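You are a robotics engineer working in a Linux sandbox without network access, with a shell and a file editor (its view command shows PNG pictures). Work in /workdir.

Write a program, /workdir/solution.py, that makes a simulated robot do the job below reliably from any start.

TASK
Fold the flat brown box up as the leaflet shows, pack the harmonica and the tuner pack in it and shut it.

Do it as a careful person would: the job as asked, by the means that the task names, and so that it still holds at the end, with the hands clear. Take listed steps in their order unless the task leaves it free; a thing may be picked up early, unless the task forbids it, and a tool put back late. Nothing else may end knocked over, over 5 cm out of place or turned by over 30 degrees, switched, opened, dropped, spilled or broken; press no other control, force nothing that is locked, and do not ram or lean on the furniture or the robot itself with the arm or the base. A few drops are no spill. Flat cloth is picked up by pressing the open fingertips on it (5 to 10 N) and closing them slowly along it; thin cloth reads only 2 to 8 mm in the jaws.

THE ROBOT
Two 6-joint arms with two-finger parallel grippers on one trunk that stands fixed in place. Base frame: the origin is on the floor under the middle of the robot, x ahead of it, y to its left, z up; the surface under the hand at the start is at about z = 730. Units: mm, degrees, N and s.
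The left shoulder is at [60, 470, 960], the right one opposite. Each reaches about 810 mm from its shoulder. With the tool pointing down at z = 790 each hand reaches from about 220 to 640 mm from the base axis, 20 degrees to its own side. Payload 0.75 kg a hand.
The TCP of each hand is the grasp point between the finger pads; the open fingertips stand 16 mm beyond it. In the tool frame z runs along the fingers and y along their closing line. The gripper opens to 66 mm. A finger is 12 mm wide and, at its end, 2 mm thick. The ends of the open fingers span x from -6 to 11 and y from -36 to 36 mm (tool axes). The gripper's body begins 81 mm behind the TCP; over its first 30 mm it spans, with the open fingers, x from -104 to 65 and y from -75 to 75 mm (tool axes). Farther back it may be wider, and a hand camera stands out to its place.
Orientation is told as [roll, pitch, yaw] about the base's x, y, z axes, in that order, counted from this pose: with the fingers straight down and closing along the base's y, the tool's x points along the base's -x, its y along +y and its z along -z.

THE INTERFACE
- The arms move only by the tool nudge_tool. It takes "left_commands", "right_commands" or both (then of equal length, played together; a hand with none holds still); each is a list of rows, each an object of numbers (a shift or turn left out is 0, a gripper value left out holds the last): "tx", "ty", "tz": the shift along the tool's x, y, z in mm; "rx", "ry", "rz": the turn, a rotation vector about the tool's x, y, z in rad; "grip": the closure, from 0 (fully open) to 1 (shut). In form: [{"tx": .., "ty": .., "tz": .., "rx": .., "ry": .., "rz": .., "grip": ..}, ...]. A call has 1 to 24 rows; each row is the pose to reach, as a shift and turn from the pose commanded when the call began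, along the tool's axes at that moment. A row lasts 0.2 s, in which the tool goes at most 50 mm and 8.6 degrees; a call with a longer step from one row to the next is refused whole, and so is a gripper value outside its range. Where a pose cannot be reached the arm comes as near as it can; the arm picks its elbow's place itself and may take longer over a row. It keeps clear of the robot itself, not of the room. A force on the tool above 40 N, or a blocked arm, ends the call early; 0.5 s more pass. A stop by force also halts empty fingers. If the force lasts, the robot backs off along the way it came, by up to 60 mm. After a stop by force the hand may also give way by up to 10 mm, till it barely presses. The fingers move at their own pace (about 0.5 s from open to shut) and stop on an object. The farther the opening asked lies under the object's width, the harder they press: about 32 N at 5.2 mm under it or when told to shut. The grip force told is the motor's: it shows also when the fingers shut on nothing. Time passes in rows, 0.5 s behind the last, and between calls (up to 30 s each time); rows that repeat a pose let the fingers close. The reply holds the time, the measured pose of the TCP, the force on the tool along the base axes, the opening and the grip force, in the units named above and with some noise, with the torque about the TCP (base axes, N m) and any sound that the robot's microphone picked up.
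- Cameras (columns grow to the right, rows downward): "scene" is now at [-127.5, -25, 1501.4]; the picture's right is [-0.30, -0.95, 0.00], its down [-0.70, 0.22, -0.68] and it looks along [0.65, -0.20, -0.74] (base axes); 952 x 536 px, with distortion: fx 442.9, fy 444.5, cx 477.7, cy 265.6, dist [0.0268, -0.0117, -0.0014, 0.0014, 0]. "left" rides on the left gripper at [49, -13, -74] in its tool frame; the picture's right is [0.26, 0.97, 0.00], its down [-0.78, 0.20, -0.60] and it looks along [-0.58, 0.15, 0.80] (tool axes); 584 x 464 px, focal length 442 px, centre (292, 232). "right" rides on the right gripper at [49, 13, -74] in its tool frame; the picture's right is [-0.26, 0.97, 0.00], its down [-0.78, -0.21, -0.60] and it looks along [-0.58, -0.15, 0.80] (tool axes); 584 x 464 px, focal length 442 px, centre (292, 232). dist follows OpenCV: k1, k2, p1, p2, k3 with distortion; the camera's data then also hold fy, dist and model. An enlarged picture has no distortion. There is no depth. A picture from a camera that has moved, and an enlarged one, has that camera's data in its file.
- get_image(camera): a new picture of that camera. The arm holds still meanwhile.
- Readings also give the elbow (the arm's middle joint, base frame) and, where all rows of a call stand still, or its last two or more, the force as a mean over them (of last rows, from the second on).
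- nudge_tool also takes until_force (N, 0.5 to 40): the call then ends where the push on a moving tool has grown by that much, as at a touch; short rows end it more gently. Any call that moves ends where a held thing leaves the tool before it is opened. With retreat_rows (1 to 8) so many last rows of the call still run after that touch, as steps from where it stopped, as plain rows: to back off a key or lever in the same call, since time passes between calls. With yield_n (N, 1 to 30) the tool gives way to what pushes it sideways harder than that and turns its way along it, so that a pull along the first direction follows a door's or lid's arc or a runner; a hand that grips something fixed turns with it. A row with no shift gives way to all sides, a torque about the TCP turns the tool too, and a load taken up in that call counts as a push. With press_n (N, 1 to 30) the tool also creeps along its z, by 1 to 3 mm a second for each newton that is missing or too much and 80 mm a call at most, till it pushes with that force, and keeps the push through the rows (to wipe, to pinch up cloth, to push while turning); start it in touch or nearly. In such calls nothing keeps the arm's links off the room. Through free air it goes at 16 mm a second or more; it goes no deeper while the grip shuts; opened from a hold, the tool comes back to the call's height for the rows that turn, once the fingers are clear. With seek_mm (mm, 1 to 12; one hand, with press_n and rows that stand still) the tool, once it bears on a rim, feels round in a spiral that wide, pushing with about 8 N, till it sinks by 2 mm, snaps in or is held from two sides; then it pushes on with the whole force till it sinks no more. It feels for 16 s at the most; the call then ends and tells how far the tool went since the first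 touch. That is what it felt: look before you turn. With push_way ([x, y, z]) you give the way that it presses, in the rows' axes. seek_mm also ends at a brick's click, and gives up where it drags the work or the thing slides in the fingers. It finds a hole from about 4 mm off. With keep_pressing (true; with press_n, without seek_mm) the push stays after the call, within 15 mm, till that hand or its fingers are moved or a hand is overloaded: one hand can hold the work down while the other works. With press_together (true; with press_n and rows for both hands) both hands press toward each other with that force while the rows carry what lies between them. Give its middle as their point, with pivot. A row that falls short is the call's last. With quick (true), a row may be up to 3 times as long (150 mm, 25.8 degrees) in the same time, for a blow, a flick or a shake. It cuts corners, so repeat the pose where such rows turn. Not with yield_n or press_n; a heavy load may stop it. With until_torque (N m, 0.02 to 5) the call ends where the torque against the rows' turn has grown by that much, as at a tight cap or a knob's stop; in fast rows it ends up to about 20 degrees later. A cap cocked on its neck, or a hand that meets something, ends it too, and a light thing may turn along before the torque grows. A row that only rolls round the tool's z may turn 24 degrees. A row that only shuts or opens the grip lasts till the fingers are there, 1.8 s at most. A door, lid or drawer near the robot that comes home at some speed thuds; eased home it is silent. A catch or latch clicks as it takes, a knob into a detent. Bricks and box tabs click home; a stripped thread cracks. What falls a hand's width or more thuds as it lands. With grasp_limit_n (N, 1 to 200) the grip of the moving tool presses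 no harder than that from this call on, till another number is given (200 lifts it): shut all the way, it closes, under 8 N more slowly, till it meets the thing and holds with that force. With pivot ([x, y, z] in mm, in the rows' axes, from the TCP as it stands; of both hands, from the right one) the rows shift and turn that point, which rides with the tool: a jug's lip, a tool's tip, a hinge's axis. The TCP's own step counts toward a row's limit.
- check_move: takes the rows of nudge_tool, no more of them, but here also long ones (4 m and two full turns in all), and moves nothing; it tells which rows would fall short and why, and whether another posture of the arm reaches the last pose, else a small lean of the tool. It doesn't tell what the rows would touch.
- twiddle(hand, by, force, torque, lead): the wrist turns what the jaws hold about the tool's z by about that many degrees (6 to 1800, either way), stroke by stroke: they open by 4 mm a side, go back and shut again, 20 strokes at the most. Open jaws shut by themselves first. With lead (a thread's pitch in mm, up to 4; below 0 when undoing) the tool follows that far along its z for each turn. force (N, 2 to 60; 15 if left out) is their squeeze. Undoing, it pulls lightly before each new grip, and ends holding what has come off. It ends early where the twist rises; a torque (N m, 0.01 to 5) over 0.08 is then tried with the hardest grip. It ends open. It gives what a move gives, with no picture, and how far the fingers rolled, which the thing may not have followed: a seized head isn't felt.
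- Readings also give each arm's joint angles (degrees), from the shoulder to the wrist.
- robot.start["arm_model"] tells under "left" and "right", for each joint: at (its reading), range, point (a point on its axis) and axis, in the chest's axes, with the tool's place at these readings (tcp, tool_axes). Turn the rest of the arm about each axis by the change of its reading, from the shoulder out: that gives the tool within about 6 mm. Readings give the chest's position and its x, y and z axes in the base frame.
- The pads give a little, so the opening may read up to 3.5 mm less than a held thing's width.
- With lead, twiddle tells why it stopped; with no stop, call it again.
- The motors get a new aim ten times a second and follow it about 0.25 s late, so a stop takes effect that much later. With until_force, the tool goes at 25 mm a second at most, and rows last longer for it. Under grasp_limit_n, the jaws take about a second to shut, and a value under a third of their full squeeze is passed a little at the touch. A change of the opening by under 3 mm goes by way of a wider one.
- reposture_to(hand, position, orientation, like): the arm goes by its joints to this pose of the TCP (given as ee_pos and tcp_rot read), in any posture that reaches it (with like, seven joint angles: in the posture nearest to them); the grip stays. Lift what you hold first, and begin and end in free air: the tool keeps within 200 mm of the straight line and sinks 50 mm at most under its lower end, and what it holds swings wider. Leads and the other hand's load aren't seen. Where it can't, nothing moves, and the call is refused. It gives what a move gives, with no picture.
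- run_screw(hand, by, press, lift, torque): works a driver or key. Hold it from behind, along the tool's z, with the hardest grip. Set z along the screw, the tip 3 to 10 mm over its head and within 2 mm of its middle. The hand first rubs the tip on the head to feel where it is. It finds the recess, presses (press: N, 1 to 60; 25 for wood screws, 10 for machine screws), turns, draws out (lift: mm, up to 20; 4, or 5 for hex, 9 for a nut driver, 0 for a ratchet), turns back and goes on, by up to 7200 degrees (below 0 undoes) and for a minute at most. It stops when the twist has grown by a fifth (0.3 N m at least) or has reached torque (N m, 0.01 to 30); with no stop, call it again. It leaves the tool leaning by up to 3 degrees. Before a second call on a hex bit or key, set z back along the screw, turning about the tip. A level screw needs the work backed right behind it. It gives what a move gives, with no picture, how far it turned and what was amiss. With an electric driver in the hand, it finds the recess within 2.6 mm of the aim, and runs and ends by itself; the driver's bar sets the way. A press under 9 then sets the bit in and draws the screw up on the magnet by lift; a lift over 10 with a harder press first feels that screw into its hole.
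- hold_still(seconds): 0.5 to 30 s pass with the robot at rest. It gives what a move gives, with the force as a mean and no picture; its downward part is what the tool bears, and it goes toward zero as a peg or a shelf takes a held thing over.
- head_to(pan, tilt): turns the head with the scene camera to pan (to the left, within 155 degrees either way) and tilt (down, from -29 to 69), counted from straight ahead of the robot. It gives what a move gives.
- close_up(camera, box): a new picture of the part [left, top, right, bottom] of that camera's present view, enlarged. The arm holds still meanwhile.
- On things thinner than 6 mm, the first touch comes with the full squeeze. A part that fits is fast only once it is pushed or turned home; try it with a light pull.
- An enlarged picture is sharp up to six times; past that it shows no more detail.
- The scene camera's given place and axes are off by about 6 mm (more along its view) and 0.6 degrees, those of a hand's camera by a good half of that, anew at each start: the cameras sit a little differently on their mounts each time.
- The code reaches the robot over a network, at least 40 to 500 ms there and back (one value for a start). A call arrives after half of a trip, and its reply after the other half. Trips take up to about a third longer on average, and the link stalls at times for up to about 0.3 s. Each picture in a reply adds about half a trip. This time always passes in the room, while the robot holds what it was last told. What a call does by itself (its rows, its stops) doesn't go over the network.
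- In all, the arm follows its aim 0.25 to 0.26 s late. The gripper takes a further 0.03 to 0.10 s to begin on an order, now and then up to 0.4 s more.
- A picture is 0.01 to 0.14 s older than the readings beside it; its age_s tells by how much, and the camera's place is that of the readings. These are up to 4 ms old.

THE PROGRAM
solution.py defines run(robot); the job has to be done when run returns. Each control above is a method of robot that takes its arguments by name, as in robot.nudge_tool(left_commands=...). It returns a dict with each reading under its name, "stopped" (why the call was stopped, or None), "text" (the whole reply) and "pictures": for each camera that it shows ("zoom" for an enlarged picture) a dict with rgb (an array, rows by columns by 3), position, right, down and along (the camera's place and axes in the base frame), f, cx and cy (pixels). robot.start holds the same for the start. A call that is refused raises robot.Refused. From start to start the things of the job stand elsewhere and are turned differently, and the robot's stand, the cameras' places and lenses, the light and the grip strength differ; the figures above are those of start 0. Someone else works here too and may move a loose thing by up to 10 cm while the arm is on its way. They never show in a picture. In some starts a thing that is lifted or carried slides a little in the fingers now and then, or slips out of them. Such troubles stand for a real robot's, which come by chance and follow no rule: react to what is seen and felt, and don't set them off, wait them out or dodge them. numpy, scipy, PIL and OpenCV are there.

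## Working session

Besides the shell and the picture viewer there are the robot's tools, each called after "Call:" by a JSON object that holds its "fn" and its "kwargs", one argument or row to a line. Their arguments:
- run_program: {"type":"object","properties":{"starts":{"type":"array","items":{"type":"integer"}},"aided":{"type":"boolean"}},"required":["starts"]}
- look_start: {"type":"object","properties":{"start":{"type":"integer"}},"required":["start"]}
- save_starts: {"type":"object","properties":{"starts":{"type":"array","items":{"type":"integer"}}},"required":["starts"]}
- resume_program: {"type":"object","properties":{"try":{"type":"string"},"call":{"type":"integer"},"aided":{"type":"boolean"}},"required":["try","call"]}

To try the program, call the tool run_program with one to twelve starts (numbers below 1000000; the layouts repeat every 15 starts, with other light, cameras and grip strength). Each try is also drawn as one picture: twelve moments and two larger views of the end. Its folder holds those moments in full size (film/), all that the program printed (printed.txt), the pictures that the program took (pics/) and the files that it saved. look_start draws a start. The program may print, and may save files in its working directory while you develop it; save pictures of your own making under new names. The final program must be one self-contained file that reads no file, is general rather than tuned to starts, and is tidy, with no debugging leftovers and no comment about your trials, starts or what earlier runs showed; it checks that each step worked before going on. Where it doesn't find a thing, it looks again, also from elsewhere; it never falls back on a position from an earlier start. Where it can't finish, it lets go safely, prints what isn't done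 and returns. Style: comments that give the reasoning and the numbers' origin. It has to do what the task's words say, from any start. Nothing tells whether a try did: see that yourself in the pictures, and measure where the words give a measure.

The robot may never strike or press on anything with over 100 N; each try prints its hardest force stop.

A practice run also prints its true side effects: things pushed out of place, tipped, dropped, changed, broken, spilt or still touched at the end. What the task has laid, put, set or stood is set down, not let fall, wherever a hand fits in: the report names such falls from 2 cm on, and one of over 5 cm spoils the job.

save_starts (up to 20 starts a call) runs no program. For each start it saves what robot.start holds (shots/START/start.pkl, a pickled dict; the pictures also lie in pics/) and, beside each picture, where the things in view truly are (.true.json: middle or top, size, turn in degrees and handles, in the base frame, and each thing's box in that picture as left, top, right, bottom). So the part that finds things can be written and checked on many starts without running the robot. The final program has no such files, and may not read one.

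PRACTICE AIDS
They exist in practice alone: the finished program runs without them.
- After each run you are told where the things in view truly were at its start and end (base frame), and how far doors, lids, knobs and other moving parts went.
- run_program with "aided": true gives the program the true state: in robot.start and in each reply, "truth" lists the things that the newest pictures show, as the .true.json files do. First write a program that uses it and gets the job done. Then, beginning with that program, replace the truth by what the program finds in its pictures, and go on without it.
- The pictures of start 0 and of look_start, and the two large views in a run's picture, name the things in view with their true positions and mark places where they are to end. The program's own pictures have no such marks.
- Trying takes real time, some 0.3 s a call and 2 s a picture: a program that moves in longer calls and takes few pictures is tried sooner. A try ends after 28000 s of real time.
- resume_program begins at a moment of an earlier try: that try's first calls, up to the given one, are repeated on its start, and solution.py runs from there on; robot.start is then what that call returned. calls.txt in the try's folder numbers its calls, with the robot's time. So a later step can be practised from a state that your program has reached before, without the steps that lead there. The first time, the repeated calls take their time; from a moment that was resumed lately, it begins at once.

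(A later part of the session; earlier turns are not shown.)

Call:
{"fn": "run_program", "kwargs": {
  "starts": [36,52,38,39,40,41,42,43,44],
  "aided": true
}}

```text
start 36: the program ran to its end; ended at 301 s after 150 calls; force stops 0; side effects: none; picture: runs/067_start36/film.png
truly, at the start (base frame, mm): flat brown box middle [475.0, -57.0, 739.0], turned 180.0 degrees; harmonica middle [421.0, 228.0, 748.0], turned -125.0 degrees; flat brown box inside top [475.0, -58.0, 741.0], turned 180.0 degrees; tuner pack middle [396.0, -458.0, 749.0], turned -154.0 degrees; flat brown box right front ear middle [362.0, 52.0, 739.0], turned to -0.0 degrees (shut 90.0, open 0.0); flat brown box inner wall middle [476.0, 111.0, 739.0], turned to -0.0 degrees (shut 90.0, open 0.0); flat brown box wall top middle [476.0, 82.0, 739.0], turned to -0.0 degrees (shut 90.0, open 0.0); flat brown box front wall middle [475.0, 52.0, 739.0], turned to -0.0 degrees (shut 90.0, open 0.0); flat brown box right side middle [362.0, -56.0, 739.0], turned to -0.0 degrees (shut 90.0, open 0.0); flat brown box right lid wing middle [371.0, -270.0, 739.0], turned to 0.0 degrees (shut 90.0, open 0.0); flat brown box right back ear middle [361.0, -163.0, 739.0], turned to 0.0 degrees (shut 90.0, open 0.0); flat brown box lid middle [473.0, -268.0, 739.0], turned to 0.0 degrees (shut 90.0, open 0.0); flat brown box back wall middle [474.0, -165.0, 739.0], turned to -0.0 degrees (shut 90.0, open 0.0); black work board middle [474.0, -134.0, 734.0], turned -90.0 degrees; flat brown box left front ear middle [588.0, 50.0, 739.0], turned to -0.0 degrees (shut 90.0, open 0.0); flat brown box lid flap middle [473.0, -366.0, 739.0], turned to 0.0 degrees (shut 90.0, open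 0.0)
truly, at the end (base frame, mm): flat brown box middle [438.0, -56.0, 740.0], turned 176.0 degrees; harmonica middle [421.0, 228.0, 748.0], turned -125.0 degrees; flat brown box inside top [438.0, -57.0, 741.0], turned 176.0 degrees; tuner pack middle [396.0, -458.0, 749.0], turned -154.0 degrees; flat brown box wall top middle [444.0, 23.0, 793.0], turned to 83.4 degrees (shut 90.0, open 0.0); flat brown box left front ear middle [501.0, 19.0, 766.0], turned to 89.6 degrees (shut 90.0, open 0.0); flat brown box front wall middle [444.0, 26.0, 766.0], turned to 89.5 degrees (shut 90.0, open 0.0); flat brown box inner wall middle [444.0, 19.0, 767.0], turned to 95.8 degrees (shut 90.0, open 0.0); flat brown box right front ear middle [386.0, 27.0, 767.0], turned to 89.6 degrees (shut 90.0, open 0.0); flat brown box left back ear middle [531.0, -167.0, 766.0], turned to -27.2 degrees (shut 90.0, open 0.0); flat brown box left side middle [524.0, -62.0, 766.0], turned to 90.6 degrees (shut 90.0, open 0.0); flat brown box left lid wing middle [526.0, -277.0, 740.0], turned to 1.2 degrees (shut 90.0, open 0.0); flat brown box lid middle [424.0, -266.0, 739.0], turned to 0.1 degrees (shut 90.0, open 0.0); flat brown box back wall middle [431.0, -164.0, 740.0], turned to -0.1 degrees (shut 90.0, open 0.0); flat brown box right side middle [352.0, -50.0, 766.0], turned to 89.0 degrees (shut 90.0, open 0.0); black work board middle [474.0, -134.0, 734.0], turned -90.0 degrees
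truly, parts that move: flat brown box right front ear turns from 90 (shut) to 0 (open) degrees: -0 at the start, -27.9 to 159.8 on the way, 89.6 at the end; flat brown box inner wall turns from 90 (shut) to 0 (open) degrees: -0 at the start, -0 to 100.6 on the way, 95.8 at the end; flat brown box wall top turns from 90 (shut) to 0 (open) degrees: -0 at the start, -0 to 97.7 on the way, 83.4 at the end; flat brown box front wall turns from 90 (shut) to 0 (open) degrees: -0 at the start, -0 to 90.5 on the way, 89.5 at the end; flat brown box right side turns from 90 (shut) to 0 (open) degrees: -0 at the start, -0 to 146.8 on the way, 89 at the end; flat brown box right lid wing turns from 90 (shut) to 0 (open) degrees: 0 at the start, 0 to 0.1 on the way, 0.1 at the end; flat brown box right back ear turns from 90 (shut) to 0 (open) degrees: 0 at the start, -27.9 to 0.1 on the way, -13.3 at the end; flat brown box lid turns from 90 (shut) to 0 (open) degrees: 0 at the start, -0.2 to 0.1 on the way, 0.1 at the end

start 52: the program ran to its end; ended at 224 s after 107 calls; force stops 0; side effects: none; picture: runs/067_start52/film.png
truly, at the start (base frame, mm): flat brown box middle [365.0, 115.0, 739.0], turned 180.0 degrees; harmonica middle [447.0, 383.0, 748.0], turned -59.0 degrees; flat brown box inside top [365.0, 114.0, 741.0], turned 180.0 degrees; tuner pack middle [439.0, -267.0, 749.0], turned 132.0 degrees; flat brown box back wall middle [364.0, 7.0, 739.0], turned to -0.0 degrees (shut 90.0, open 0.0); flat brown box lid middle [363.0, -96.0, 739.0], turned to 0.0 degrees (shut 90.0, open 0.0); black work board middle [364.0, 38.0, 734.0], turned -90.0 degrees; flat brown box right lid wing middle [261.0, -98.0, 739.0], turned to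 0.0 degrees (shut 90.0, open 0.0); flat brown box right back ear middle [251.0, 9.0, 739.0], turned to 0.0 degrees (shut 90.0, open 0.0); flat brown box left lid wing middle [466.0, -100.0, 739.0], turned to 0.0 degrees (shut 90.0, open 0.0); flat brown box left back ear middle [477.0, 7.0, 739.0], turned to 0.0 degrees (shut 90.0, open 0.0); flat brown box lid flap middle [363.0, -194.0, 739.0], turned to 0.0 degrees (shut 90.0, open 0.0); flat brown box right side middle [252.0, 116.0, 739.0], turned to -0.0 degrees (shut 90.0, open 0.0); flat brown box wall top middle [366.0, 254.0, 739.0], turned to -0.0 degrees (shut 90.0, open 0.0); flat brown box front wall middle [366.0, 224.0, 739.0], turned to -0.0 degrees (shut 90.0, open 0.0); flat brown box inner wall middle [366.0, 283.0, 739.0], turned to -0.0 degrees (shut 90.0, open 0.0)
truly, at the end (base frame, mm): flat brown box middle [402.0, 126.0, 739.0], turned -178.0 degrees; harmonica middle [447.0, 383.0, 748.0], turned -59.0 degrees; flat brown box inside top [402.0, 124.0, 741.0], turned -178.0 degrees; tuner pack middle [439.0, -267.0, 749.0], turned 132.0 degrees; flat brown box left front ear middle [458.0, 208.0, 768.0], turned to 87.4 degrees (shut 90.0, open 0.0); flat brown box right front ear middle [339.0, 202.0, 768.0], turned to 89.0 degrees (shut 90.0, open 0.0); flat brown box wall top middle [396.0, 264.0, 740.0], turned to -0.0 degrees (shut 90.0, open 0.0); flat brown box front wall middle [397.0, 234.0, 740.0], turned to 0.0 degrees (shut 90.0, open 0.0); flat brown box inner wall middle [395.0, 293.0, 740.0], turned to -0.0 degrees (shut 90.0, open 0.0); flat brown box left side middle [490.0, 130.0, 766.0], turned to 85.7 degrees (shut 90.0, open 0.0); flat brown box right side middle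 [313.0, 122.0, 766.0], turned to 85.3 degrees (shut 90.0, open 0.0); flat brown box right back ear middle [309.0, 16.0, 765.0], turned to -16.4 degrees (shut 90.0, open 0.0); flat brown box left back ear middle [498.0, 23.0, 766.0], turned to -7.8 degrees (shut 90.0, open 0.0); flat brown box lid middle [410.0, -85.0, 740.0], turned to -0.4 degrees (shut 90.0, open 0.0); flat brown box back wall middle [406.0, 18.0, 740.0], turned to 0.3 degrees (shut 90.0, open 0.0); flat brown box right lid wing middle [308.0, -93.0, 740.0], turned to 1.3 degrees (shut 90.0, open 0.0)
truly, parts that move: flat brown box back wall turns from 90 (shut) to 0 (open) degrees: -0 at the start, -0.1 to 15 on the way, 0.3 at the end; flat brown box lid turns from 90 (shut) to 0 (open) degrees: 0 at the start, -0.4 to 0.1 on the way, -0.4 at the end; flat brown box right lid wing turns from 90 (shut) to 0 (open) degrees: 0 at the start, 0 to 7.5 on the way, 1.3 at the end; flat brown box right back ear turns from 90 (shut) to 0 (open) degrees: 0 at the start, -33.2 to 1.6 on the way, -16.4 at the end; flat brown box left lid wing turns from 90 (shut) to 0 (open) degrees: 0 at the start, 0 to 0.1 on the way, 0.1 at the end; flat brown box left back ear turns from 90 (shut) to 0 (open) degrees: 0 at the start, -19.8 to 0.1 on the way, -7.8 at the end; flat brown box lid flap turns from 90 (shut) to 0 (open) degrees: 0 at the start, 0 to 0 on the way, -0 at the end; flat brown box right side turns from 90 (shut) to 0 (open) degrees: -0 at the start, -0.1 to 148 on the way, 85.3 at the end

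start 38: the program crashed; ended at 496 s after 209 calls; force stops 0; side effects: gear box lid is still touched; picture: runs/067_start38/film.png
truly, at the start (base frame, mm): flat brown box middle [339.0, -3.0, 739.0], turned -179.0 degrees; harmonica middle [249.0, 332.0, 748.0], turned 93.0 degrees; flat brown box inside top [339.0, -5.0, 741.0], turned -179.0 degrees; tuner pack middle [272.0, -417.0, 749.0], turned -155.0 degrees; flat brown box back wall middle [341.0, -111.0, 739.0], turned to -0.0 degrees (shut 90.0, open 0.0); flat brown box wall top middle [337.0, 135.0, 739.0], turned to -0.0 degrees (shut 90.0, open 0.0); flat brown box front wall middle [337.0, 105.0, 739.0], turned to -0.0 degrees (shut 90.0, open 0.0); flat brown box lid middle [342.0, -214.0, 739.0], turned to 0.0 degrees (shut 90.0, open 0.0); flat brown box inner wall middle [336.0, 165.0, 739.0], turned to -0.0 degrees (shut 90.0, open 0.0); black work board middle [340.0, -81.0, 734.0], turned -89.0 degrees; flat brown box right back ear middle [228.0, -112.0, 739.0], turned to 0.0 degrees (shut 90.0, open 0.0); flat brown box right lid wing middle [240.0, -219.0, 739.0], turned to 0.0 degrees (shut 90.0, open 0.0); flat brown box right front ear middle [224.0, 103.0, 739.0], turned to -0.0 degrees (shut 90.0, open 0.0); flat brown box left front ear middle [450.0, 106.0, 739.0], turned to -0.0 degrees (shut 90.0, open 0.0); flat brown box left back ear middle [454.0, -109.0, 739.0], turned to 0.0 degrees (shut 90.0, open 0.0); flat brown box left lid wing middle [445.0, -216.0, 739.0], turned to 0.0 degrees (shut 90.0, open 0.0)
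truly, at the end (base frame, mm): flat brown box middle [386.0, 11.0, 739.0], turned -179.0 degrees; harmonica middle [420.0, 17.0, 751.0], turned 91.0 degrees; tuner pack middle [364.0, 5.0, 752.0], turned -89.0 degrees; flat brown box back wall middle [387.0, -72.0, 766.0], turned to 87.8 degrees (shut 90.0, open 0.0); flat brown box wall top middle [385.0, 90.0, 793.0], turned to 84.5 degrees (shut 90.0, open 0.0); flat brown box lid middle [386.0, 4.0, 789.0], turned to 94.7 degrees (shut 90.0, open 0.0); flat brown box right back ear middle [330.0, -68.0, 765.0], turned to 89.5 degrees (shut 90.0, open 0.0); black work board middle [340.0, -80.0, 734.0], turned -89.0 degrees; flat brown box inner wall middle [385.0, 86.0, 767.0], turned to 94.7 degrees (shut 90.0, open 0.0); flat brown box lid flap middle [385.0, 81.0, 764.0], turned to 85.1 degrees (shut 90.0, open 0.0); flat brown box front wall middle [385.0, 93.0, 766.0], turned to 89.5 degrees (shut 90.0, open 0.0); flat brown box right front ear middle [328.0, 89.0, 766.0], turned to 89.6 degrees (shut 90.0, open 0.0); flat brown box left lid wing middle [465.0, 7.0, 769.0], turned to 97.5 degrees (shut 90.0, open 0.0); flat brown box left side middle [472.0, 12.0, 766.0], turned to 91.2 degrees (shut 90.0, open 0.0); flat brown box right lid wing middle [306.0, 6.0, 769.0], turned to 94.8 degrees (shut 90.0, open 0.0); flat brown box right side middle [300.0, 10.0, 766.0], turned to 91.0 degrees (shut 90.0, open 0.0)
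truly, parts that move: flat brown box back wall turns from 90 (shut) to 0 (open) degrees: -0 at the start, -3.2 to 90.5 on the way, 87.8 at the end; flat brown box wall top turns from 90 (shut) to 0 (open) degrees: -0 at the start, -0 to 97.4 on the way, 84.5 at the end; flat brown box front wall turns from 90 (shut) to 0 (open) degrees: -0 at the start, -0 to 90.5 on the way, 89.5 at the end; flat brown box lid turns from 90 (shut) to 0 (open) degrees: 0 at the start, -3.7 to 94.7 on the way, 94.7 at the end; flat brown box inner wall turns from 90 (shut) to 0 (open) degrees: -0 at the start, -0.1 to 100.5 on the way, 94.7 at the end; flat brown box right back ear turns from 90 (shut) to 0 (open) degrees: 0 at the start, -61.7 to 158.5 on the way, 89.5 at the end; flat brown box right lid wing turns from 90 (shut) to 0 (open) degrees: 0 at the start, 0 to 165.5 on the way, 94.8 at the end; flat brown box right front ear turns from 90 (shut) to 0 (open) degrees: -0 at the start, -61.8 to 158.3 on the way, 89.6 at the end
Traceback (most recent call last):
  File "solution.py", line 1683, in run
    if not job.achieve(action, check):
           ~~~~~~~~~~~^^^^^^^^^^^^^^^
  File "solution.py", line 1660, in achieve
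    act()
    ~~~^^
  File "solution.py", line 1606, in shut_lid
    self.rig.move(left=[self.pusher(50, 60, 24, pace=7, force=-4 * Z, rest=1)], right=[self.on_lid(84, push=3)] * ajar)
                                                                                      ~~~~~~~~~~~~~~~~~~~~~~~~~~^~~~~~
TypeError: can't multiply sequence by non-int of type 'numpy.bool'

start 39: the program crashed; ended at 539 s after 213 calls; force stops 0; side effects: gear box lid is still touched; picture: runs/067_start39/film.png
truly, at the start (base frame, mm): flat brown box middle [445.0, 104.0, 739.0], turned -180.0 degrees; harmonica middle [436.0, 441.0, 748.0], turned -140.0 degrees; flat brown box inside top [445.0, 102.0, 741.0], turned -180.0 degrees; tuner pack middle [372.0, -299.0, 749.0], turned 132.0 degrees; flat brown box right front ear middle [332.0, 211.0, 739.0], turned to -0.0 degrees (shut 90.0, open 0.0); flat brown box right lid wing middle [344.0, -111.0, 739.0], turned to 0.0 degrees (shut 90.0, open 0.0); flat brown box right back ear middle [333.0, -4.0, 739.0], turned to 0.0 degrees (shut 90.0, open 0.0); flat brown box wall top middle [445.0, 242.0, 739.0], turned to -0.0 degrees (shut 90.0, open 0.0); flat brown box inner wall middle [444.0, 272.0, 739.0], turned to -0.0 degrees (shut 90.0, open 0.0); flat brown box front wall middle [445.0, 212.0, 739.0], turned to -0.0 degrees (shut 90.0, open 0.0); flat brown box lid middle [446.0, -107.0, 739.0], turned to 0.0 degrees (shut 90.0, open 0.0); flat brown box right side middle [332.0, 103.0, 739.0], turned to -0.0 degrees (shut 90.0, open 0.0); flat brown box back wall middle [446.0, -4.0, 739.0], turned to -0.0 degrees (shut 90.0, open 0.0); flat brown box lid flap middle [447.0, -206.0, 739.0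], turned to 0.0 degrees (shut 90.0, open 0.0); black work board middle [446.0, 26.0, 734.0], turned -90.0 degrees; flat brown box left lid wing middle [549.0, -110.0, 739.0], turned to 0.0 degrees (shut 90.0, open 0.0)
truly, at the end (base frame, mm): flat brown box middle [385.0, 111.0, 739.0], turned -178.0 degrees; harmonica middle [420.0, 110.0, 751.0], turned 93.0 degrees; flat brown box back wall middle [389.0, 29.0, 766.0], turned to 89.1 degrees (shut 90.0, open 0.0); flat brown box wall top middle [382.0, 189.0, 793.0], turned to 81.7 degrees (shut 90.0, open 0.0); flat brown box lid middle [385.0, 105.0, 789.0], turned to 93.4 degrees (shut 90.0, open 0.0); flat brown box right back ear middle [332.0, 30.0, 766.0], turned to 89.6 degrees (shut 90.0, open 0.0); black work board middle [446.0, 27.0, 734.0], turned -90.0 degrees; flat brown box inner wall middle [382.0, 185.0, 767.0], turned to 97.4 degrees (shut 90.0, open 0.0); flat brown box lid flap middle [382.0, 181.0, 764.0], turned to 86.7 degrees (shut 90.0, open 0.0); flat brown box front wall middle [382.0, 193.0, 766.0], turned to 89.5 degrees (shut 90.0, open 0.0); flat brown box right front ear middle [325.0, 187.0, 766.0], turned to 89.6 degrees (shut 90.0, open 0.0); flat brown box left lid wing middle [465.0, 111.0, 769.0], turned to 97.3 degrees (shut 90.0, open 0.0); flat brown box left side middle [471.0, 114.0, 766.0], turned to 91.3 degrees (shut 90.0, open 0.0); flat brown box right lid wing middle [305.0, 104.0, 769.0], turned to 93.5 degrees (shut 90.0, open 0.0); flat brown box right side middle [299.0, 107.0, 766.0], turned to 90.6 degrees (shut 90.0, open 0.0); box leaflet middle [775.0, 29.0, 863.0], turned -90.0 degrees
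truly, parts that move: flat brown box right front ear turns from 90 (shut) to 0 (open) degrees: -0 at the start, -46.2 to 158.1 on the way, 89.6 at the end; flat brown box right lid wing turns from 90 (shut) to 0 (open) degrees: 0 at the start, 0 to 161.3 on the way, 93.5 at the end; flat brown box right back ear turns from 90 (shut) to 0 (open) degrees: 0 at the start, -46.2 to 161.1 on the way, 89.6 at the end; flat brown box wall top turns from 90 (shut) to 0 (open) degrees: -0 at the start, -0 to 98.1 on the way, 81.7 at the end; flat brown box inner wall turns from 90 (shut) to 0 (open) degrees: -0 at the start, -0 to 109.6 on the way, 97.4 at the end; flat brown box front wall turns from 90 (shut) to 0 (open) degrees: -0 at the start, -0 to 90.6 on the way, 89.5 at the end; flat brown box lid turns from 90 (shut) to 0 (open) degrees: 0 at the start, -3.4 to 93.4 on the way, 93.4 at the end; flat brown box right side turns from 90 (shut) to 0 (open) degrees: -0 at the start, -0 to 151.2 on the way, 90.6 at the end
Traceback (most recent call last):
  File "solution.py", line 1683, in run
    if not job.achieve(action, check):
           ~~~~~~~~~~~^^^^^^^^^^^^^^^
  File "solution.py", line 1660, in achieve
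    act()
    ~~~^^
  File "solution.py", line 1606, in shut_lid
    self.rig.move(left=[self.pusher(50, 60, 24, pace=7, force=-4 * Z, rest=1)], right=[self.on_lid(84, push=3)] * ajar)
                                                                                      ~~~~~~~~~~~~~~~~~~~~~~~~~~^~~~~~
TypeError: can't multiply sequence by non-int of type 'numpy.bool'

start 40: the program ran to its end; ended at 336 s after 137 calls; force stops 0; side effects: none; picture: runs/067_start40/film.png
truly, at the start (base frame, mm): flat brown box middle [421.0, 91.0, 739.0], turned -180.0 degrees; harmonica middle [454.0, 367.0, 748.0], turned 4.0 degrees; flat brown box inside top [421.0, 89.0, 741.0], turned -180.0 degrees; tuner pack middle [430.0, -360.0, 749.0], turned 117.0 degrees; flat brown box front wall middle [421.0, 199.0, 739.0], turned to -0.0 degrees (shut 90.0, open 0.0); flat brown box wall top middle [421.0, 229.0, 739.0], turned to -0.0 degrees (shut 90.0, open 0.0); flat brown box right front ear middle [308.0, 198.0, 739.0], turned to -0.0 degrees (shut 90.0, open 0.0); flat brown box inner wall middle [421.0, 258.0, 739.0], turned to -0.0 degrees (shut 90.0, open 0.0); flat brown box right side middle [308.0, 91.0, 739.0], turned to -0.0 degrees (shut 90.0, open 0.0); flat brown box left front ear middle [534.0, 199.0, 739.0], turned to -0.0 degrees (shut 90.0, open 0.0); flat brown box left side middle [534.0, 91.0, 739.0], turned to -0.0 degrees (shut 90.0, open 0.0); black work board middle [421.0, 13.0, 734.0], turned -90.0 degrees; flat brown box back wall middle [421.0, -17.0, 739.0], turned to -0.0 degrees (shut 90.0, open 0.0); flat brown box right back ear middle [308.0, -17.0, 739.0], turned to 0.0 degrees (shut 90.0, open 0.0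); flat brown box right lid wing middle [319.0, -124.0, 739.0], turned to 0.0 degrees (shut 90.0, open 0.0); flat brown box left back ear middle [534.0, -16.0, 739.0], turned to 0.0 degrees (shut 90.0, open 0.0)
truly, at the end (base frame, mm): flat brown box middle [457.0, 95.0, 739.0], turned -178.0 degrees; harmonica middle [454.0, 368.0, 748.0], turned 4.0 degrees; flat brown box inside top [457.0, 93.0, 741.0], turned -178.0 degrees; tuner pack middle [430.0, -359.0, 749.0], turned 117.0 degrees; flat brown box wall top middle [454.0, 174.0, 793.0], turned to 84.0 degrees (shut 90.0, open 0.0); flat brown box front wall middle [454.0, 177.0, 766.0], turned to 89.5 degrees (shut 90.0, open 0.0); flat brown box inner wall middle [454.0, 170.0, 767.0], turned to 95.2 degrees (shut 90.0, open 0.0); flat brown box right front ear middle [397.0, 171.0, 766.0], turned to 89.6 degrees (shut 90.0, open 0.0); flat brown box right back ear middle [363.0, -14.0, 766.0], turned to -23.4 degrees (shut 90.0, open 0.0); flat brown box left front ear middle [512.0, 176.0, 767.0], turned to 89.6 degrees (shut 90.0, open 0.0); flat brown box lid middle [465.0, -116.0, 740.0], turned to -0.3 degrees (shut 90.0, open 0.0); flat brown box back wall middle [461.0, -13.0, 740.0], turned to 0.2 degrees (shut 90.0, open 0.0); flat brown box right lid wing middle [363.0, -123.0, 740.0], turned to 1.2 degrees (shut 90.0, open 0.0); black work board middle [421.0, 14.0, 734.0], turned -90.0 degrees; flat brown box left back ear middle [554.0, -8.0, 766.0], turned to -12.5 degrees (shut 90.0, open 0.0); flat brown box right side middle [371.0, 92.0, 766.0], turned to 90.0 degrees (shut 90.0, open 0.0)
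truly, parts that move: flat brown box front wall turns from 90 (shut) to 0 (open) degrees: -0 at the start, -0 to 90.5 on the way, 89.5 at the end; flat brown box wall top turns from 90 (shut) to 0 (open) degrees: -0 at the start, -0 to 98.5 on the way, 84 at the end; flat brown box right front ear turns from 90 (shut) to 0 (open) degrees: -0 at the start, -45.2 to 159.1 on the way, 89.6 at the end; flat brown box inner wall turns from 90 (shut) to 0 (open) degrees: -0 at the start, -0 to 100.6 on the way, 95.2 at the end; flat brown box right side turns from 90 (shut) to 0 (open) degrees: -0 at the start, -0 to 150.9 on the way, 90 at the end; flat brown box left front ear turns from 90 (shut) to 0 (open) degrees: -0 at the start, -27.2 to 157.2 on the way, 89.6 at the end; flat brown box left side turns from 90 (shut) to 0 (open) degrees: -0 at the start, -0 to 146 on the way, 88.9 at the end; flat brown box back wall turns from 90 (shut) to 0 (open) degrees: -0 at the start, -0.1 to 15.2 on the way, 0.2 at the end

start 41: the program crashed; ended at 486 s after 220 calls; force stops 0; side effects: gear box lid is still touched; picture: runs/067_start41/film.png
truly, at the start (base frame, mm): flat brown box middle [357.0, -40.0, 739.0], turned 178.0 degrees; harmonica middle [293.0, 250.0, 748.0], turned -42.0 degrees; flat brown box inside top [356.0, -42.0, 741.0], turned 178.0 degrees; tuner pack middle [395.0, -497.0, 749.0], turned -176.0 degrees; flat brown box front wall middle [360.0, 68.0, 739.0], turned to -0.0 degrees (shut 90.0, open 0.0); flat brown box wall top middle [361.0, 98.0, 739.0], turned to -0.0 degrees (shut 90.0, open 0.0); flat brown box inner wall middle [362.0, 127.0, 739.0], turned to -0.0 degrees (shut 90.0, open 0.0); flat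 brown box right front ear middle [247.0, 71.0, 739.0], turned to -0.0 degrees (shut 90.0, open 0.0); flat brown box left front ear middle [473.0, 63.0, 739.0], turned to -0.0 degrees (shut 90.0, open 0.0); flat brown box right side middle [243.0, -37.0, 739.0], turned to -0.0 degrees (shut 90.0, open 0.0); flat brown box left side middle [470.0, -44.0, 739.0], turned to -0.0 degrees (shut 90.0, open 0.0); black work board middle [354.0, -118.0, 734.0], turned -92.0 degrees; flat brown box back wall middle [353.0, -149.0, 739.0], turned to -0.0 degrees (shut 90.0, open 0.0); flat brown box right back ear middle [240.0, -144.0, 739.0], turned to 0.0 degrees (shut 90.0, open 0.0); flat brown box lid flap middle [346.0, -350.0, 739.0], turned to 0.0 degrees (shut 90.0, open 0.0); flat brown box lid middle [349.0, -252.0, 739.0], turned to 0.0 degrees (shut 90.0, open 0.0)
truly, at the end (base frame, mm): flat brown box middle [380.0, -25.0, 739.0], turned -179.0 degrees; harmonica middle [415.0, -24.0, 751.0], turned -90.0 degrees; tuner pack middle [360.0, -33.0, 752.0], turned -89.0 degrees; flat brown box back wall middle [381.0, -108.0, 766.0], turned to 87.6 degrees (shut 90.0, open 0.0); flat brown box left back ear middle [439.0, -103.0, 766.0], turned to 89.5 degrees (shut 90.0, open 0.0); flat brown box wall top middle [380.0, 53.0, 793.0], turned to 81.6 degrees (shut 90.0, open 0.0); flat brown box lid middle [381.0, -32.0, 793.0], turned to 91.8 degrees (shut 90.0, open 0.0); flat brown box right back ear middle [325.0, -104.0, 765.0], turned to 89.5 degrees (shut 90.0, open 0.0); black work board middle [354.0, -117.0, 734.0], turned -92.0 degrees; flat brown box lid flap middle [380.0, 45.0, 772.0], turned to 87.9 degrees (shut 90.0, open 0.0); flat brown box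 inner wall middle [380.0, 50.0, 767.0], turned to 97.6 degrees (shut 90.0, open 0.0); flat brown box front wall middle [380.0, 57.0, 766.0], turned to 89.5 degrees (shut 90.0, open 0.0); flat brown box right front ear middle [323.0, 53.0, 765.0], turned to 89.6 degrees (shut 90.0, open 0.0); flat brown box left lid wing middle [460.0, -28.0, 773.0], turned to 96.1 degrees (shut 90.0, open 0.0); flat brown box left side middle [467.0, -24.0, 766.0], turned to 89.4 degrees (shut 90.0, open 0.0); flat brown box right lid wing middle [300.0, -30.0, 773.0], turned to 94.6 degrees (shut 90.0, open 0.0)
truly, parts that move: flat brown box front wall turns from 90 (shut) to 0 (open) degrees: -0 at the start, -0.1 to 90.5 on the way, 89.5 at the end; flat brown box wall top turns from 90 (shut) to 0 (open) degrees: -0 at the start, -0 to 98 on the way, 81.6 at the end; flat brown box inner wall turns from 90 (shut) to 0 (open) degrees: -0 at the start, -0 to 109.5 on the way, 97.6 at the end; flat brown box right front ear turns from 90 (shut) to 0 (open) degrees: -0 at the start, -58.5 to 159.1 on the way, 89.6 at the end; flat brown box left front ear turns from 90 (shut) to 0 (open) degrees: -0 at the start, -33 to 157.9 on the way, 89.6 at the end; flat brown box right side turns from 90 (shut) to 0 (open) degrees: -0 at the start, -0 to 154.7 on the way, 91.2 at the end; flat brown box left side turns from 90 (shut) to 0 (open) degrees: -0 at the start, -0 to 148 on the way, 89.4 at the end; flat brown box back wall turns from 90 (shut) to 0 (open) degrees: -0 at the start, -2.7 to 90.5 on the way, 87.6 at the end
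Traceback (most recent call last):
  File "solution.py", line 1683, in run
    if not job.achieve(action, check):
           ~~~~~~~~~~~^^^^^^^^^^^^^^^
  File "solution.py", line 1660, in achieve
    act()
    ~~~^^
  File "solution.py", line 1606, in shut_lid
    self.rig.move(left=[self.pusher(50, 60, 24, pace=7, force=-4 * Z, rest=1)], right=[self.on_lid(84, push=3)] * ajar)
                                                                                      ~~~~~~~~~~~~~~~~~~~~~~~~~~^~~~~~
TypeError: can't multiply sequence by non-int of type 'numpy.bool'

start 42: the program crashed; ended at 473 s after 210 calls; force stops 0; side effects: gear box lid is still touched; picture: runs/067_start42/film.png
truly, at the start (base frame, mm): flat brown box middle [395.0, 1.0, 739.0], turned 180.0 degrees; harmonica middle [347.0, 319.0, 748.0], turned 97.0 degrees; flat brown box inside top [395.0, -1.0, 741.0], turned 180.0 degrees; tuner pack middle [315.0, -486.0, 749.0], turned 62.0 degrees; flat brown box lid middle [395.0, -211.0, 739.0], turned to 0.0 degrees (shut 90.0, open 0.0); flat brown box right lid wing middle [292.0, -214.0, 739.0], turned to 0.0 degrees (shut 90.0, open 0.0); flat brown box lid flap middle [395.0, -309.0, 739.0], turned to 0.0 degrees (shut 90.0, open 0.0); flat brown box back wall middle [395.0, -108.0, 739.0], turned to -0.0 degrees (shut 90.0, open 0.0); flat brown box right back ear middle [282.0, -107.0, 739.0], turned to 0.0 degrees (shut 90.0, open 0.0); flat brown box left lid wing middle [497.0, -214.0, 739.0], turned to 0.0 degrees (shut 90.0, open 0.0); flat brown box right front ear middle [282.0, 108.0, 739.0], turned to -0.0 degrees (shut 90.0, open 0.0); black work board middle [395.0, -77.0, 734.0], turned -90.0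 degrees; flat brown box right side middle [282.0, 1.0, 739.0], turned to -0.0 degrees (shut 90.0, open 0.0); flat brown box left back ear middle [508.0, -107.0, 739.0], turned to 0.0 degrees (shut 90.0, open 0.0); flat brown box front wall middle [395.0, 109.0, 739.0], turned to -0.0 degrees (shut 90.0, open 0.0); flat brown box wall top middle [395.0, 139.0, 739.0], turned to -0.0 degrees (shut 90.0, open 0.0)
truly, at the end (base frame, mm): flat brown box middle [387.0, 16.0, 739.0], turned -179.0 degrees; harmonica middle [421.0, 18.0, 751.0], turned 91.0 degrees; tuner pack middle [359.0, 12.0, 752.0], turned 91.0 degrees; flat brown box back wall middle [388.0, -66.0, 766.0], turned to 89.2 degrees (shut 90.0, open 0.0); black work board middle [395.0, -77.0, 734.0], turned -90.0 degrees; flat brown box wall top middle [385.0, 95.0, 793.0], turned to 84.7 degrees (shut 90.0, open 0.0); flat brown box lid middle [387.0, 10.0, 789.0], turned to 93.3 degrees (shut 90.0, open 0.0); flat brown box right back ear middle [332.0, -63.0, 765.0], turned to 89.6 degrees (shut 90.0, open 0.0); flat brown box inner wall middle [385.0, 91.0, 767.0], turned to 94.6 degrees (shut 90.0, open 0.0); flat brown box lid flap middle [386.0, 87.0, 764.0], turned to 86.6 degrees (shut 90.0, open 0.0); flat brown box front wall middle [385.0, 98.0, 766.0], turned to 89.5 degrees (shut 90.0, open 0.0); flat brown box right front ear middle [329.0, 93.0, 765.0], turned to 89.6 degrees (shut 90.0, open 0.0); flat brown box left lid wing middle [466.0, 14.0, 769.0], turned to 97.1 degrees (shut 90.0, open 0.0); flat brown box right lid wing middle [307.0, 11.0, 769.0], turned to 94.9 degrees (shut 90.0, open 0.0); flat brown box left side middle [473.0, 18.0, 766.0], turned to 91.3 degrees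 (shut 90.0, open 0.0); flat brown box right side middle [301.0, 15.0, 766.0], turned to 91.2 degrees (shut 90.0, open 0.0)
truly, parts that move: flat brown box lid turns from 90 (shut) to 0 (open) degrees: 0 at the start, -3.7 to 93.3 on the way, 93.3 at the end; flat brown box right lid wing turns from 90 (shut) to 0 (open) degrees: 0 at the start, 0 to 164.9 on the way, 94.9 at the end; flat brown box lid flap turns from 90 (shut) to 0 (open) degrees: 0 at the start, -4.5 to 125.7 on the way, 86.6 at the end; flat brown box back wall turns from 90 (shut) to 0 (open) degrees: -0 at the start, -3.4 to 90.5 on the way, 89.2 at the end; flat brown box right back ear turns from 90 (shut) to 0 (open) degrees: 0 at the start, -49 to 160.9 on the way, 89.6 at the end; flat brown box left lid wing turns from 90 (shut) to 0 (open) degrees: 0 at the start, 0 to 168.6 on the way, 97.1 at the end; flat brown box right front ear turns from 90 (shut) to 0 (open) degrees: -0 at the start, -49 to 159.4 on the way, 89.6 at the end; flat brown box right side turns from 90 (shut) to 0 (open) degrees: -0 at the start, -0 to 152 on the way, 91.2 at the end
Traceback (most recent call last):
  File "solution.py", line 1683, in run
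    if not job.achieve(action, check):
           ~~~~~~~~~~~^^^^^^^^^^^^^^^
  File "solution.py", line 1660, in achieve
    act()
    ~~~^^
  File "solution.py", line 1606, in shut_lid
    self.rig.move(left=[self.pusher(50, 60, 24, pace=7, force=-4 * Z, rest=1)], right=[self.on_lid(84, push=3)] * ajar)
                                                                                      ~~~~~~~~~~~~~~~~~~~~~~~~~~^~~~~~
TypeError: can't multiply sequence by non-int of type 'numpy.bool'

start 43: the program crashed; ended at 519 s after 215 calls; force stops 0; side effects: gear box lid is still touched; picture: runs/067_start43/film.png
truly, at the start (base frame, mm): flat brown box middle [499.0, 19.0, 739.0], turned 180.0 degrees; harmonica middle [483.0, 355.0, 748.0], turned 177.0 degrees; flat brown box inside top [499.0, 17.0, 741.0], turned 180.0 degrees; tuner pack middle [536.0, -363.0, 749.0], turned -121.0 degrees; flat brown box right back ear middle [385.0, -88.0, 739.0], turned to 0.0 degrees (shut 90.0, open 0.0); flat brown box right front ear middle [386.0, 127.0, 739.0], turned to -0.0 degrees (shut 90.0, open 0.0); flat brown box right lid wing middle [395.0, -195.0, 739.0], turned to 0.0 degrees (shut 90.0, open 0.0); flat brown box right side middle [386.0, 19.0, 739.0], turned to -0.0 degrees (shut 90.0, open 0.0); flat brown box back wall middle [498.0, -89.0, 739.0], turned to -0.0 degrees (shut 90.0, open 0.0); flat brown box lid middle [498.0, -192.0, 739.0], turned to 0.0 degrees (shut 90.0, open 0.0); black work board middle [498.0, -59.0, 734.0], turned -90.0 degrees; flat brown box front wall middle [500.0, 127.0, 739.0], turned to -0.0 degrees (shut 90.0, open 0.0); flat brown box wall top middle [500.0, 157.0, 739.0], turned to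 -0.0 degrees (shut 90.0, open 0.0); flat brown box inner wall middle [500.0, 186.0, 739.0], turned to -0.0 degrees (shut 90.0, open 0.0); flat brown box lid flap middle [497.0, -291.0, 739.0], turned to 0.0 degrees (shut 90.0, open 0.0); flat brown box left lid wing middle [600.0, -196.0, 739.0], turned to 0.0 degrees (shut 90.0, open 0.0)
truly, at the end (base frame, mm): flat brown box middle [422.0, 20.0, 739.0], turned -179.0 degrees; harmonica middle [457.0, 23.0, 751.0], turned 92.0 degrees; tuner pack middle [398.0, 17.0, 752.0], turned -89.0 degrees; flat brown box back wall middle [424.0, -63.0, 766.0], turned to 87.8 degrees (shut 90.0, open 0.0); flat brown box wall top middle [421.0, 98.0, 793.0], turned to 83.4 degrees (shut 90.0, open 0.0); flat brown box lid middle [422.0, 13.0, 789.0], turned to 94.7 degrees (shut 90.0, open 0.0); flat brown box right back ear middle [367.0, -60.0, 766.0], turned to 89.5 degrees (shut 90.0, open 0.0); flat brown box inner wall middle [421.0, 95.0, 767.0], turned to 95.8 degrees (shut 90.0, open 0.0); flat brown box front wall middle [421.0, 102.0, 766.0], turned to 89.5 degrees (shut 90.0, open 0.0); flat brown box lid flap middle [421.0, 90.0, 764.0], turned to 85.1 degrees (shut 90.0, open 0.0); black work board middle [499.0, -58.0, 734.0], turned -90.0 degrees; flat brown box right front ear middle [364.0, 97.0, 766.0], turned to 89.6 degrees (shut 90.0, open 0.0); flat brown box left lid wing middle [502.0, 17.0, 769.0], turned to 97.3 degrees (shut 90.0, open 0.0); flat brown box right lid wing middle [342.0, 14.0, 769.0], turned to 95.1 degrees (shut 90.0, open 0.0); flat brown box left side middle [508.0, 22.0, 766.0], turned to 90.7 degrees (shut 90.0, open 0.0); flat brown box right side middle [336.0, 18.0,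 766.0], turned to 90.9 degrees (shut 90.0, open 0.0)
truly, parts that move: flat brown box right back ear turns from 90 (shut) to 0 (open) degrees: 0 at the start, -24.7 to 158.6 on the way, 89.5 at the end; flat brown box right front ear turns from 90 (shut) to 0 (open) degrees: -0 at the start, -24.8 to 158.1 on the way, 89.6 at the end; flat brown box right lid wing turns from 90 (shut) to 0 (open) degrees: 0 at the start, 0 to 165.3 on the way, 95.1 at the end; flat brown box right side turns from 90 (shut) to 0 (open) degrees: -0 at the start, -0 to 145.1 on the way, 90.9 at the end; flat brown box back wall turns from 90 (shut) to 0 (open) degrees: -0 at the start, -4.4 to 90.5 on the way, 87.8 at the end; flat brown box lid turns from 90 (shut) to 0 (open) degrees: 0 at the start, -3 to 94.7 on the way, 94.7 at the end; flat brown box front wall turns from 90 (shut) to 0 (open) degrees: -0 at the start, -0.1 to 90.5 on the way, 89.5 at the end; flat brown box wall top turns from 90 (shut) to 0 (open) degrees: -0 at the start, -0 to 97.4 on the way, 83.4 at the end
Traceback (most recent call last):
  File "solution.py", line 1683, in run
    if not job.achieve(action, check):
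           ~~~~~~~~~~~^^^^^^^^^^^^^^^
  File "solution.py", line 1660, in achieve
    act()
    ~~~^^
  File "solution.py", line 1606, in shut_lid
    self.rig.move(left=[self.pusher(50, 60, 24, pace=7, force=-4 * Z, rest=1)], right=[self.on_lid(84, push=3)] * ajar)
                                                                                      ~~~~~~~~~~~~~~~~~~~~~~~~~~^~~~~~
TypeError: can't multiply sequence by non-int of type 'numpy.bool'

start 44: the program ran to its end; ended at 492 s after 198 calls; force stops 3, the hardest at 42 N; side effects: none; picture: runs/067_start44/film.png
truly, at the start (base frame, mm): flat brown box middle [445.0, 100.0, 739.0], turned -177.0 degrees; harmonica middle [425.0, 377.0, 748.0], turned 32.0 degrees; flat brown box inside top [445.0, 98.0, 741.0], turned -177.0 degrees; tuner pack middle [406.0, -313.0, 749.0], turned 85.0 degrees; flat brown box right front ear middle [326.0, 201.0, 739.0], turned to -0.0 degrees (shut 90.0, open 0.0); flat brown box wall top middle [437.0, 238.0, 739.0], turned to -0.0 degrees (shut 90.0, open 0.0); flat brown box right back ear middle [338.0, -14.0, 739.0], turned to 0.0 degrees (shut 90.0, open 0.0); flat brown box front wall middle [438.0, 208.0, 739.0], turned to -0.0 degrees (shut 90.0, open 0.0); flat brown box inner wall middle [435.0, 267.0, 739.0], turned to -0.0 degrees (shut 90.0, open 0.0); flat brown box right lid wing middle [355.0, -120.0, 739.0], turned to 0.0 degrees (shut 90.0, open 0.0); flat brown box right side middle [332.0, 93.0, 739.0], turned to -0.0 degrees (shut 90.0, open 0.0); flat brown box back wall middle [451.0, -8.0, 739.0], turned to -0.0 degrees (shut 90.0, open 0.0); flat brown box lid middle [457.0, -111.0, 739.0], turned to 0.0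 degrees (shut 90.0, open 0.0); black work board middle [449.0, 22.0, 734.0], turned -87.0 degrees; flat brown box left front ear middle [551.0, 214.0, 739.0], turned to -0.0 degrees (shut 90.0, open 0.0); flat brown box lid flap middle [463.0, -209.0, 739.0], turned to 0.0 degrees (shut 90.0, open 0.0)
truly, at the end (base frame, mm): flat brown box middle [392.0, 132.0, 739.0], turned 152.0 degrees; harmonica middle [426.0, 378.0, 748.0], turned 32.0 degrees; flat brown box inside top [392.0, 131.0, 741.0], turned 152.0 degrees; tuner pack middle [406.0, -313.0, 749.0], turned 85.0 degrees; flat brown box left back ear middle [405.0, 36.0, 765.0], turned to 88.8 degrees (shut 90.0, open 0.0); flat brown box wall top middle [429.0, 201.0, 793.0], turned to 84.8 degrees (shut 90.0, open 0.0); flat brown box left lid wing middle [379.0, -102.0, 763.0], turned to 37.6 degrees (shut 90.0, open 0.0); black work board middle [449.0, 23.0, 734.0], turned -87.0 degrees; flat brown box left side middle [468.0, 92.0, 766.0], turned to 91.4 degrees (shut 90.0, open 0.0); flat brown box front wall middle [431.0, 204.0, 766.0], turned to 89.5 degrees (shut 90.0, open 0.0); flat brown box inner wall middle [427.0, 198.0, 767.0], turned to 94.4 degrees (shut 90.0, open 0.0); flat brown box right front ear middle [379.0, 228.0, 766.0], turned to 89.6 degrees (shut 90.0, open 0.0); flat brown box left front ear middle [479.0, 175.0, 765.0], turned to 89.6 degrees (shut 90.0, open 0.0); flat brown box back wall middle [342.0, 37.0, 741.0], turned to 2.6 degrees (shut 90.0, open 0.0); flat brown box lid middle [293.0, -54.0, 750.0], turned to 3.6 degrees (shut 90.0, open 0.0); flat brown box right back ear middle [305.0, 88.0, 766.0], turned to 86.3 degrees (shut 90.0, open 0.0)
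truly, parts that move: flat brown box right front ear turns from 90 (shut) to 0 (open) degrees: -0 at the start, -45.3 to 158.1 on the way, 89.6 at the end; flat brown box wall top turns from 90 (shut) to 0 (open) degrees: -0 at the start, -0 to 97.7 on the way, 84.8 at the end; flat brown box right back ear turns from 90 (shut) to 0 (open) degrees: 0 at the start, -45.3 to 157.5 on the way, 86.3 at the end; flat brown box front wall turns from 90 (shut) to 0 (open) degrees: -0 at the start, -0.1 to 90.5 on the way, 89.5 at the end; flat brown box inner wall turns from 90 (shut) to 0 (open) degrees: -0 at the start, -0 to 100.1 on the way, 94.4 at the end; flat brown box right lid wing turns from 90 (shut) to 0 (open) degrees: 0 at the start, 0 to 116.1 on the way, 58.3 at the end; flat brown box right side turns from 90 (shut) to 0 (open) degrees: -0 at the start, -0 to 150.9 on the way, 90.9 at the end; flat brown box back wall turns from 90 (shut) to 0 (open) degrees: -0 at the start, -4.3 to 90.5 on the way, 2.6 at the end
```

```bash
cd /workdir; python3 dev/brief.py 067 | cut -c1-200
```

```text
#### 067_start36
1@20 short [-2.5 -2.3 -2.  -1.5]
2@40 short [-3.6 -3.3 -3.  -2.3]
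8@98 STOP 111 stopped in row 2 (left hand): the held thing left the tool
9@116 Trouble: something is in the right hand's way
9@116   122 trouble: L[-38 79 16] e[4 1 0] F[1 -1 27] g8 R[107 -96 106] e[10 5 34] F[-4 -2 1] g60 | [ 1.2 -1.9  0.1] 0
9@116 Trouble: something is in the right hand's way
9@116   124 trouble: L[37 132 188] e[-1 0 -2] F[-5 4 -1] g66 R[63 -164 222] e[7 2 32] F[4 2 -1] g66 | [ 1.2 -1.9  0.1] 0
9@116 Trouble: something is in the right hand's way
9@116   130 trouble: L[-41 76 18] e[1 -2 2] F[-2 2 26] g8 R[108 -94 108] e[11 7 36] F[1 0 1] g60 | [ 0.2  1.1 -0. ] 0
9@116 Trouble: something is in the right hand's way
9@116   132 trouble: L[39 134 187] e[2 1 -3] F[-6 4 -1] g66 R[61 -165 221] e[5 1 31] F[4 1 0] g66 | [0.2 1.1 0.1] 0
9@116 Trouble: something is in the right hand's way
9@116   138 trouble: L[-43 75 17] e[-1 -4 1] F[4 -7 26] g8 R[109 -94 107] e[12 7 35] F[0 0 1] g60 | [ 0.2  3.1 -0. ] 0
9@116 Trouble: something is in the right hand's way
9@116   140 trouble: L[38 136 186] e[1 3 -4] F[-6 4 -1] g66 R[61 -164 221] e[5 3 31] F[5 2 0] g66 | [0.2 3.1 0.1] 0
9@116 Trouble: something is in the right hand's way
9@116   146 trouble: L[-42 76 17] e[0 -2 1] F[4 -7 26] g8 R[110 -94 107] e[13 7 34] F[1 0 2] g60 | [1.2 2.1 0.1] 0
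9@116 Trouble: something is in the right hand's way
9@116   148 trouble: L[37 135 188] e[0 2 -2] F[-6 4 -2] g66 R[62 -165 221] e[6 2 31] F[5 2 0] g66 | [ 1.2  2.1 -0.1] 0
9@116 Trouble: something is in the right hand's way
9@116 Not done: fold the far back ear in; fold the near back ear in; raise the back wall; bend the far wing; bend the near wing; bend the flap; fold the far wing in; fold the near wing in; pack th
#### 067_start38
1@20 short [0.4 1.2 2.2 4.3]
#### 067_start39
1@20 short [-1.1 -1.4 -1.8 -2.5]
#### 067_start40
1@20 short [-0.9 -0.2  0.8  2.6]
9@103 Trouble: a place is out of the right hand's reach
9@103   108 trouble: L[-40 79 16] e[2 1 0] F[1 0 20] g8 R[44 -12 13] e[5 -4 -2] F[7 6 -4] g0 | [-0.4  0.3  0.2] 0
9@103 FAILED
9@103 Trouble: a place is out of the right hand's reach
9@103   116 trouble: L[-43 78 16] e[-1 0 0] F[2 -2 27] g8 R[-33 -171 204] e[1 -2 6] F[-2 -2 -2] g66 | [-0.7  0.6  0. ] 0
9@103 FAILED
9@103 Trouble: a place is out of the right hand's reach
9@103   124 trouble: L[-40 80 14] e[2 2 -2] F[6 -4 26] g8 R[-34 -171 197] e[0 -2 -1] F[1 0 -2] g66 | [ 0.5 -0.6  0.1] 0 top 84
9@103 FAILED
9@103 Trouble: a place is out of the right hand's reach
9@103   132 trouble: L[-43 78 12] e[-1 0 -4] F[6 -6 16] g8 R[-34 -171 195] e[-1 -1 -3] F[0 1 -2] g66 | [ 0.1  0.9 -0. ] 0
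9@103 FAILED
9@103 Not done: fold the far back ear in; fold the near back ear in; raise the back wall; bend the far wing; bend the near wing; bend the flap; fold the far wing in; fold the near wing in; pack th
#### 067_start41
1@20 short [4.8 4.7 4.6 4.4]
1@20 short [-2.3 -2.4 -2.6 -2.9]
#### 067_start42
1@20 short [-1.   0.   1.2  3.6]
#### 067_start43
1@20 short [-6.2 -5.2 -4.  -1.5]
#### 067_start44
1@20 short [-0.1  0.5  1.2  2.6]
3@45  52 look 0.95 moved [-1.   1.1] err [ 1.  -0.1 -0.1] side+=94 | fear+ -36, side+ 94, bear+ -37 | WRONG bear+ -11/-37
4@52  58 look 0.94 moved [2.2 0.1] err [0.2 0.3 0.1] side-=89 | fear- -24, bear- -24, side- 90 | WRONG bear+ -11/-37
5@58  66 look 0.96 moved [ 0.1 -0.1] err [0.3 0.2 0. ] fear-=87 | fear- 87 | WRONG bear+ -11/-37
6@66  74 look 0.96 moved [-0.2  0.1] err [0.2 0.2 0.1] fear+=89 | fear+ 89, side+ 92 | WRONG bear+ -11/-37
7@74  81 look 0.93 moved [ 2.  -4.3] err [ 0.5  0.1 -0. ] front=12 | top 5, front 10, inner 4 | WRONG bear+ -11/-37
7@74  85 look 0.95 moved [-0.1 -0.1] err [ 0.4 -0.   0. ] front=44 | top 10, front 45, inner 1 | WRONG bear+ -11/-37
8@85  102 look 0.84 moved [-0.1  0.1] err [0.3 0.1 0.1]  | fear- 90, top 82, front 90, inner 97 | WRONG bear+ -11/-37
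12@136 STOP 138 stopped in row 3 (left hand): the force on the tool passed its limit at 42 N 
12@136   139 trouble: L[-2 14 5] e[-2 0 1] F[-1 2 7] g66 R[ 1 -337 247] e[0 0 0] F[4 2 0] g65 | [ 0.7 -0.2 -0.3] 0
12@136 Trouble: something is in the left hand's way
12@136   142 trouble: L[78 124 248] e[1 -4 25] F[-4 0 -2] g66 R[68 -177 226] e[2 -4 4] F[3 2 1] g65 | [ 0.7 -0.2 -0.3] 0 lid 10
15@160  167 look 0.76 moved [-14.3   8.7] err [0.9 0.2 0.2] back=2 wing+=69 | back 1, wing+ 58 | WRONG wing+ 69/58
15@160 FAILED
15@160 Trouble: something is in the left hand's way
15@160   170 trouble: L[63 135 216] e[1 -6 26] F[-2 1 0] g66 R[108 -156 188] e[2 0 -2] F[-2 -2 -1] g64 | [0.9 0.2 0.1] 0 lid 4
15@160  179 look 0.55 moved [ 7.  29.5] err [ 2.6  1.3 -0.8] back=5 wing+=0 | wing+ 44 | WRONG wing+ 0/44
15@160 FAILED
15@160 Trouble: something is in the left hand's way
15@160   182 trouble: L[-9 138 217] e[0 -5 27] F[1 0 -3] g66 R[134 -116 183] e[-2 2 -7] F[-4 -3 0] g64 | [ 2.6  1.3 -0.3] 2
15@160 STOP 185 stopped in row 10 (right hand): the force on the tool passed its limit at 42 N 
15@160   186 trouble: L[2 8 9] e[-1 -6 4] F[1 0 0] g66 R[74 -233  8] e[0 0 0] F[-1 -1 5] g64 | [ 2.6  0.3 -1.3] 0 lid 0, wing+ 19
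15@160 Trouble: something is in the left hand's way
15@160   189 trouble: L[-9 139 221] e[1 -5 31] F[3 -2 -1] g66 R[135 -118 181] e[-2 1 -9] F[-4 -3 0] g64 | [ 2.6  0.3 -1.3] 0 lid 3, wing+ 38
15@160 STOP 192 stopped in row 10 (right hand): the force on the tool passed its limit at 42 N 
15@160   193 trouble: L[4 8 15] e[1 -7 10] F[-1 0 0] g66 R[69 -235  7] e[0 0 0] F[0 -1 6] g63 | [ 2.6 -0.7 -1.3] 3 lid 1, wing+ 22
15@160 Trouble: something is in the left hand's way
15@160   196 trouble: L[-9 138 227] e[0 -6 37] F[5 -2 -1] g66 R[131 -118 186] e[-5 2 -4] F[-4 -4 -1] g66 | [ 2.6  0.3 -1.3] 0 lid 4, wing+ 38
15@160 Trouble: something is in the left hand's way
15@160 Not done: fold the far wing in; fold the near wing in; pack the harmonica; pack the tuner pack; shut the lid.
#### 067_start52
1@20 short [1.8 2.6 3.5 5.5]
1@20 short [ 0.5  0.2 -0.1 -0.7]
6@76 STOP 80 stopped in row 24 (left hand): the held thing left the tool
7@85 Trouble: something is in the right hand's way
7@85   88 trouble: L[-21 189 40] e[0 -2 2] F[1 0 2] g64 R[-77 14 76] e[12 14 45] F[-2 -2 2] g40 | [-0.3 -0.9 -0. ] 0
7@85 Trouble: something is in the right hand's way
7@85   90 trouble: L[-4 132 187] e[-4 2 -3] F[-3 2 -1] g64 R[-2 -168 231] e[8 2 41] F[5 5 0] g64 | [-0.3 -0.9  0.1] 0
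7@85 Trouble: something is in the right hand's way
7@85   93 trouble: L[-18 189 41] e[2 -1 3] F[0 0 2] g64 R[-76 16 78] e[13 16 47] F[0 1 1] g40 | [-0.3 -0.9 -0. ] 0
7@85 Trouble: something is in the right hand's way
7@85   95 trouble: L[-1 131 188] e[0 1 -2] F[-3 1 0] g64 R[-2 -168 234] e[8 2 44] F[2 5 0] g64 | [-0.3 -0.9  0.1] 0
7@85 Trouble: something is in the right hand's way
7@85   98 trouble: L[-18 188 39] e[2 -2 1] F[-2 0 2] g64 R[-76 17 78] e[13 17 48] F[0 1 2] g40 | [-0.3 -0.9 -0. ] 0
7@85 Trouble: something is in the right hand's way
7@85   100 trouble: L[-2 130 190] e[-1 0 0] F[-2 2 0] g64 R[-2 -167 231] e[8 3 41] F[4 4 -1] g64 | [-0.3 -0.9  0.1] 0
7@85 Trouble: something is in the right hand's way
7@85   103 trouble: L[-18 188 40] e[2 -2 2] F[1 0 1] g64 R[-76 16 78] e[13 16 47] F[0 1 1] g40 | [-0.3 -0.9 -0. ] 0
7@85 Trouble: something is in the right hand's way
7@85   105 trouble: L[-1 130 190] e[0 0 0] F[-3 2 -1] g64 R[-3 -167 232] e[7 3 42] F[3 4 0] g64 | [-0.3 -0.9  0.1] 0
7@85 Trouble: something is in the right hand's way
7@85 Not done: raise the front wall; roll the front wall over and lock it; fold the far back ear in; fold the near back ear in; raise the back wall; bend the far wing; bend the near wing; bend th
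```

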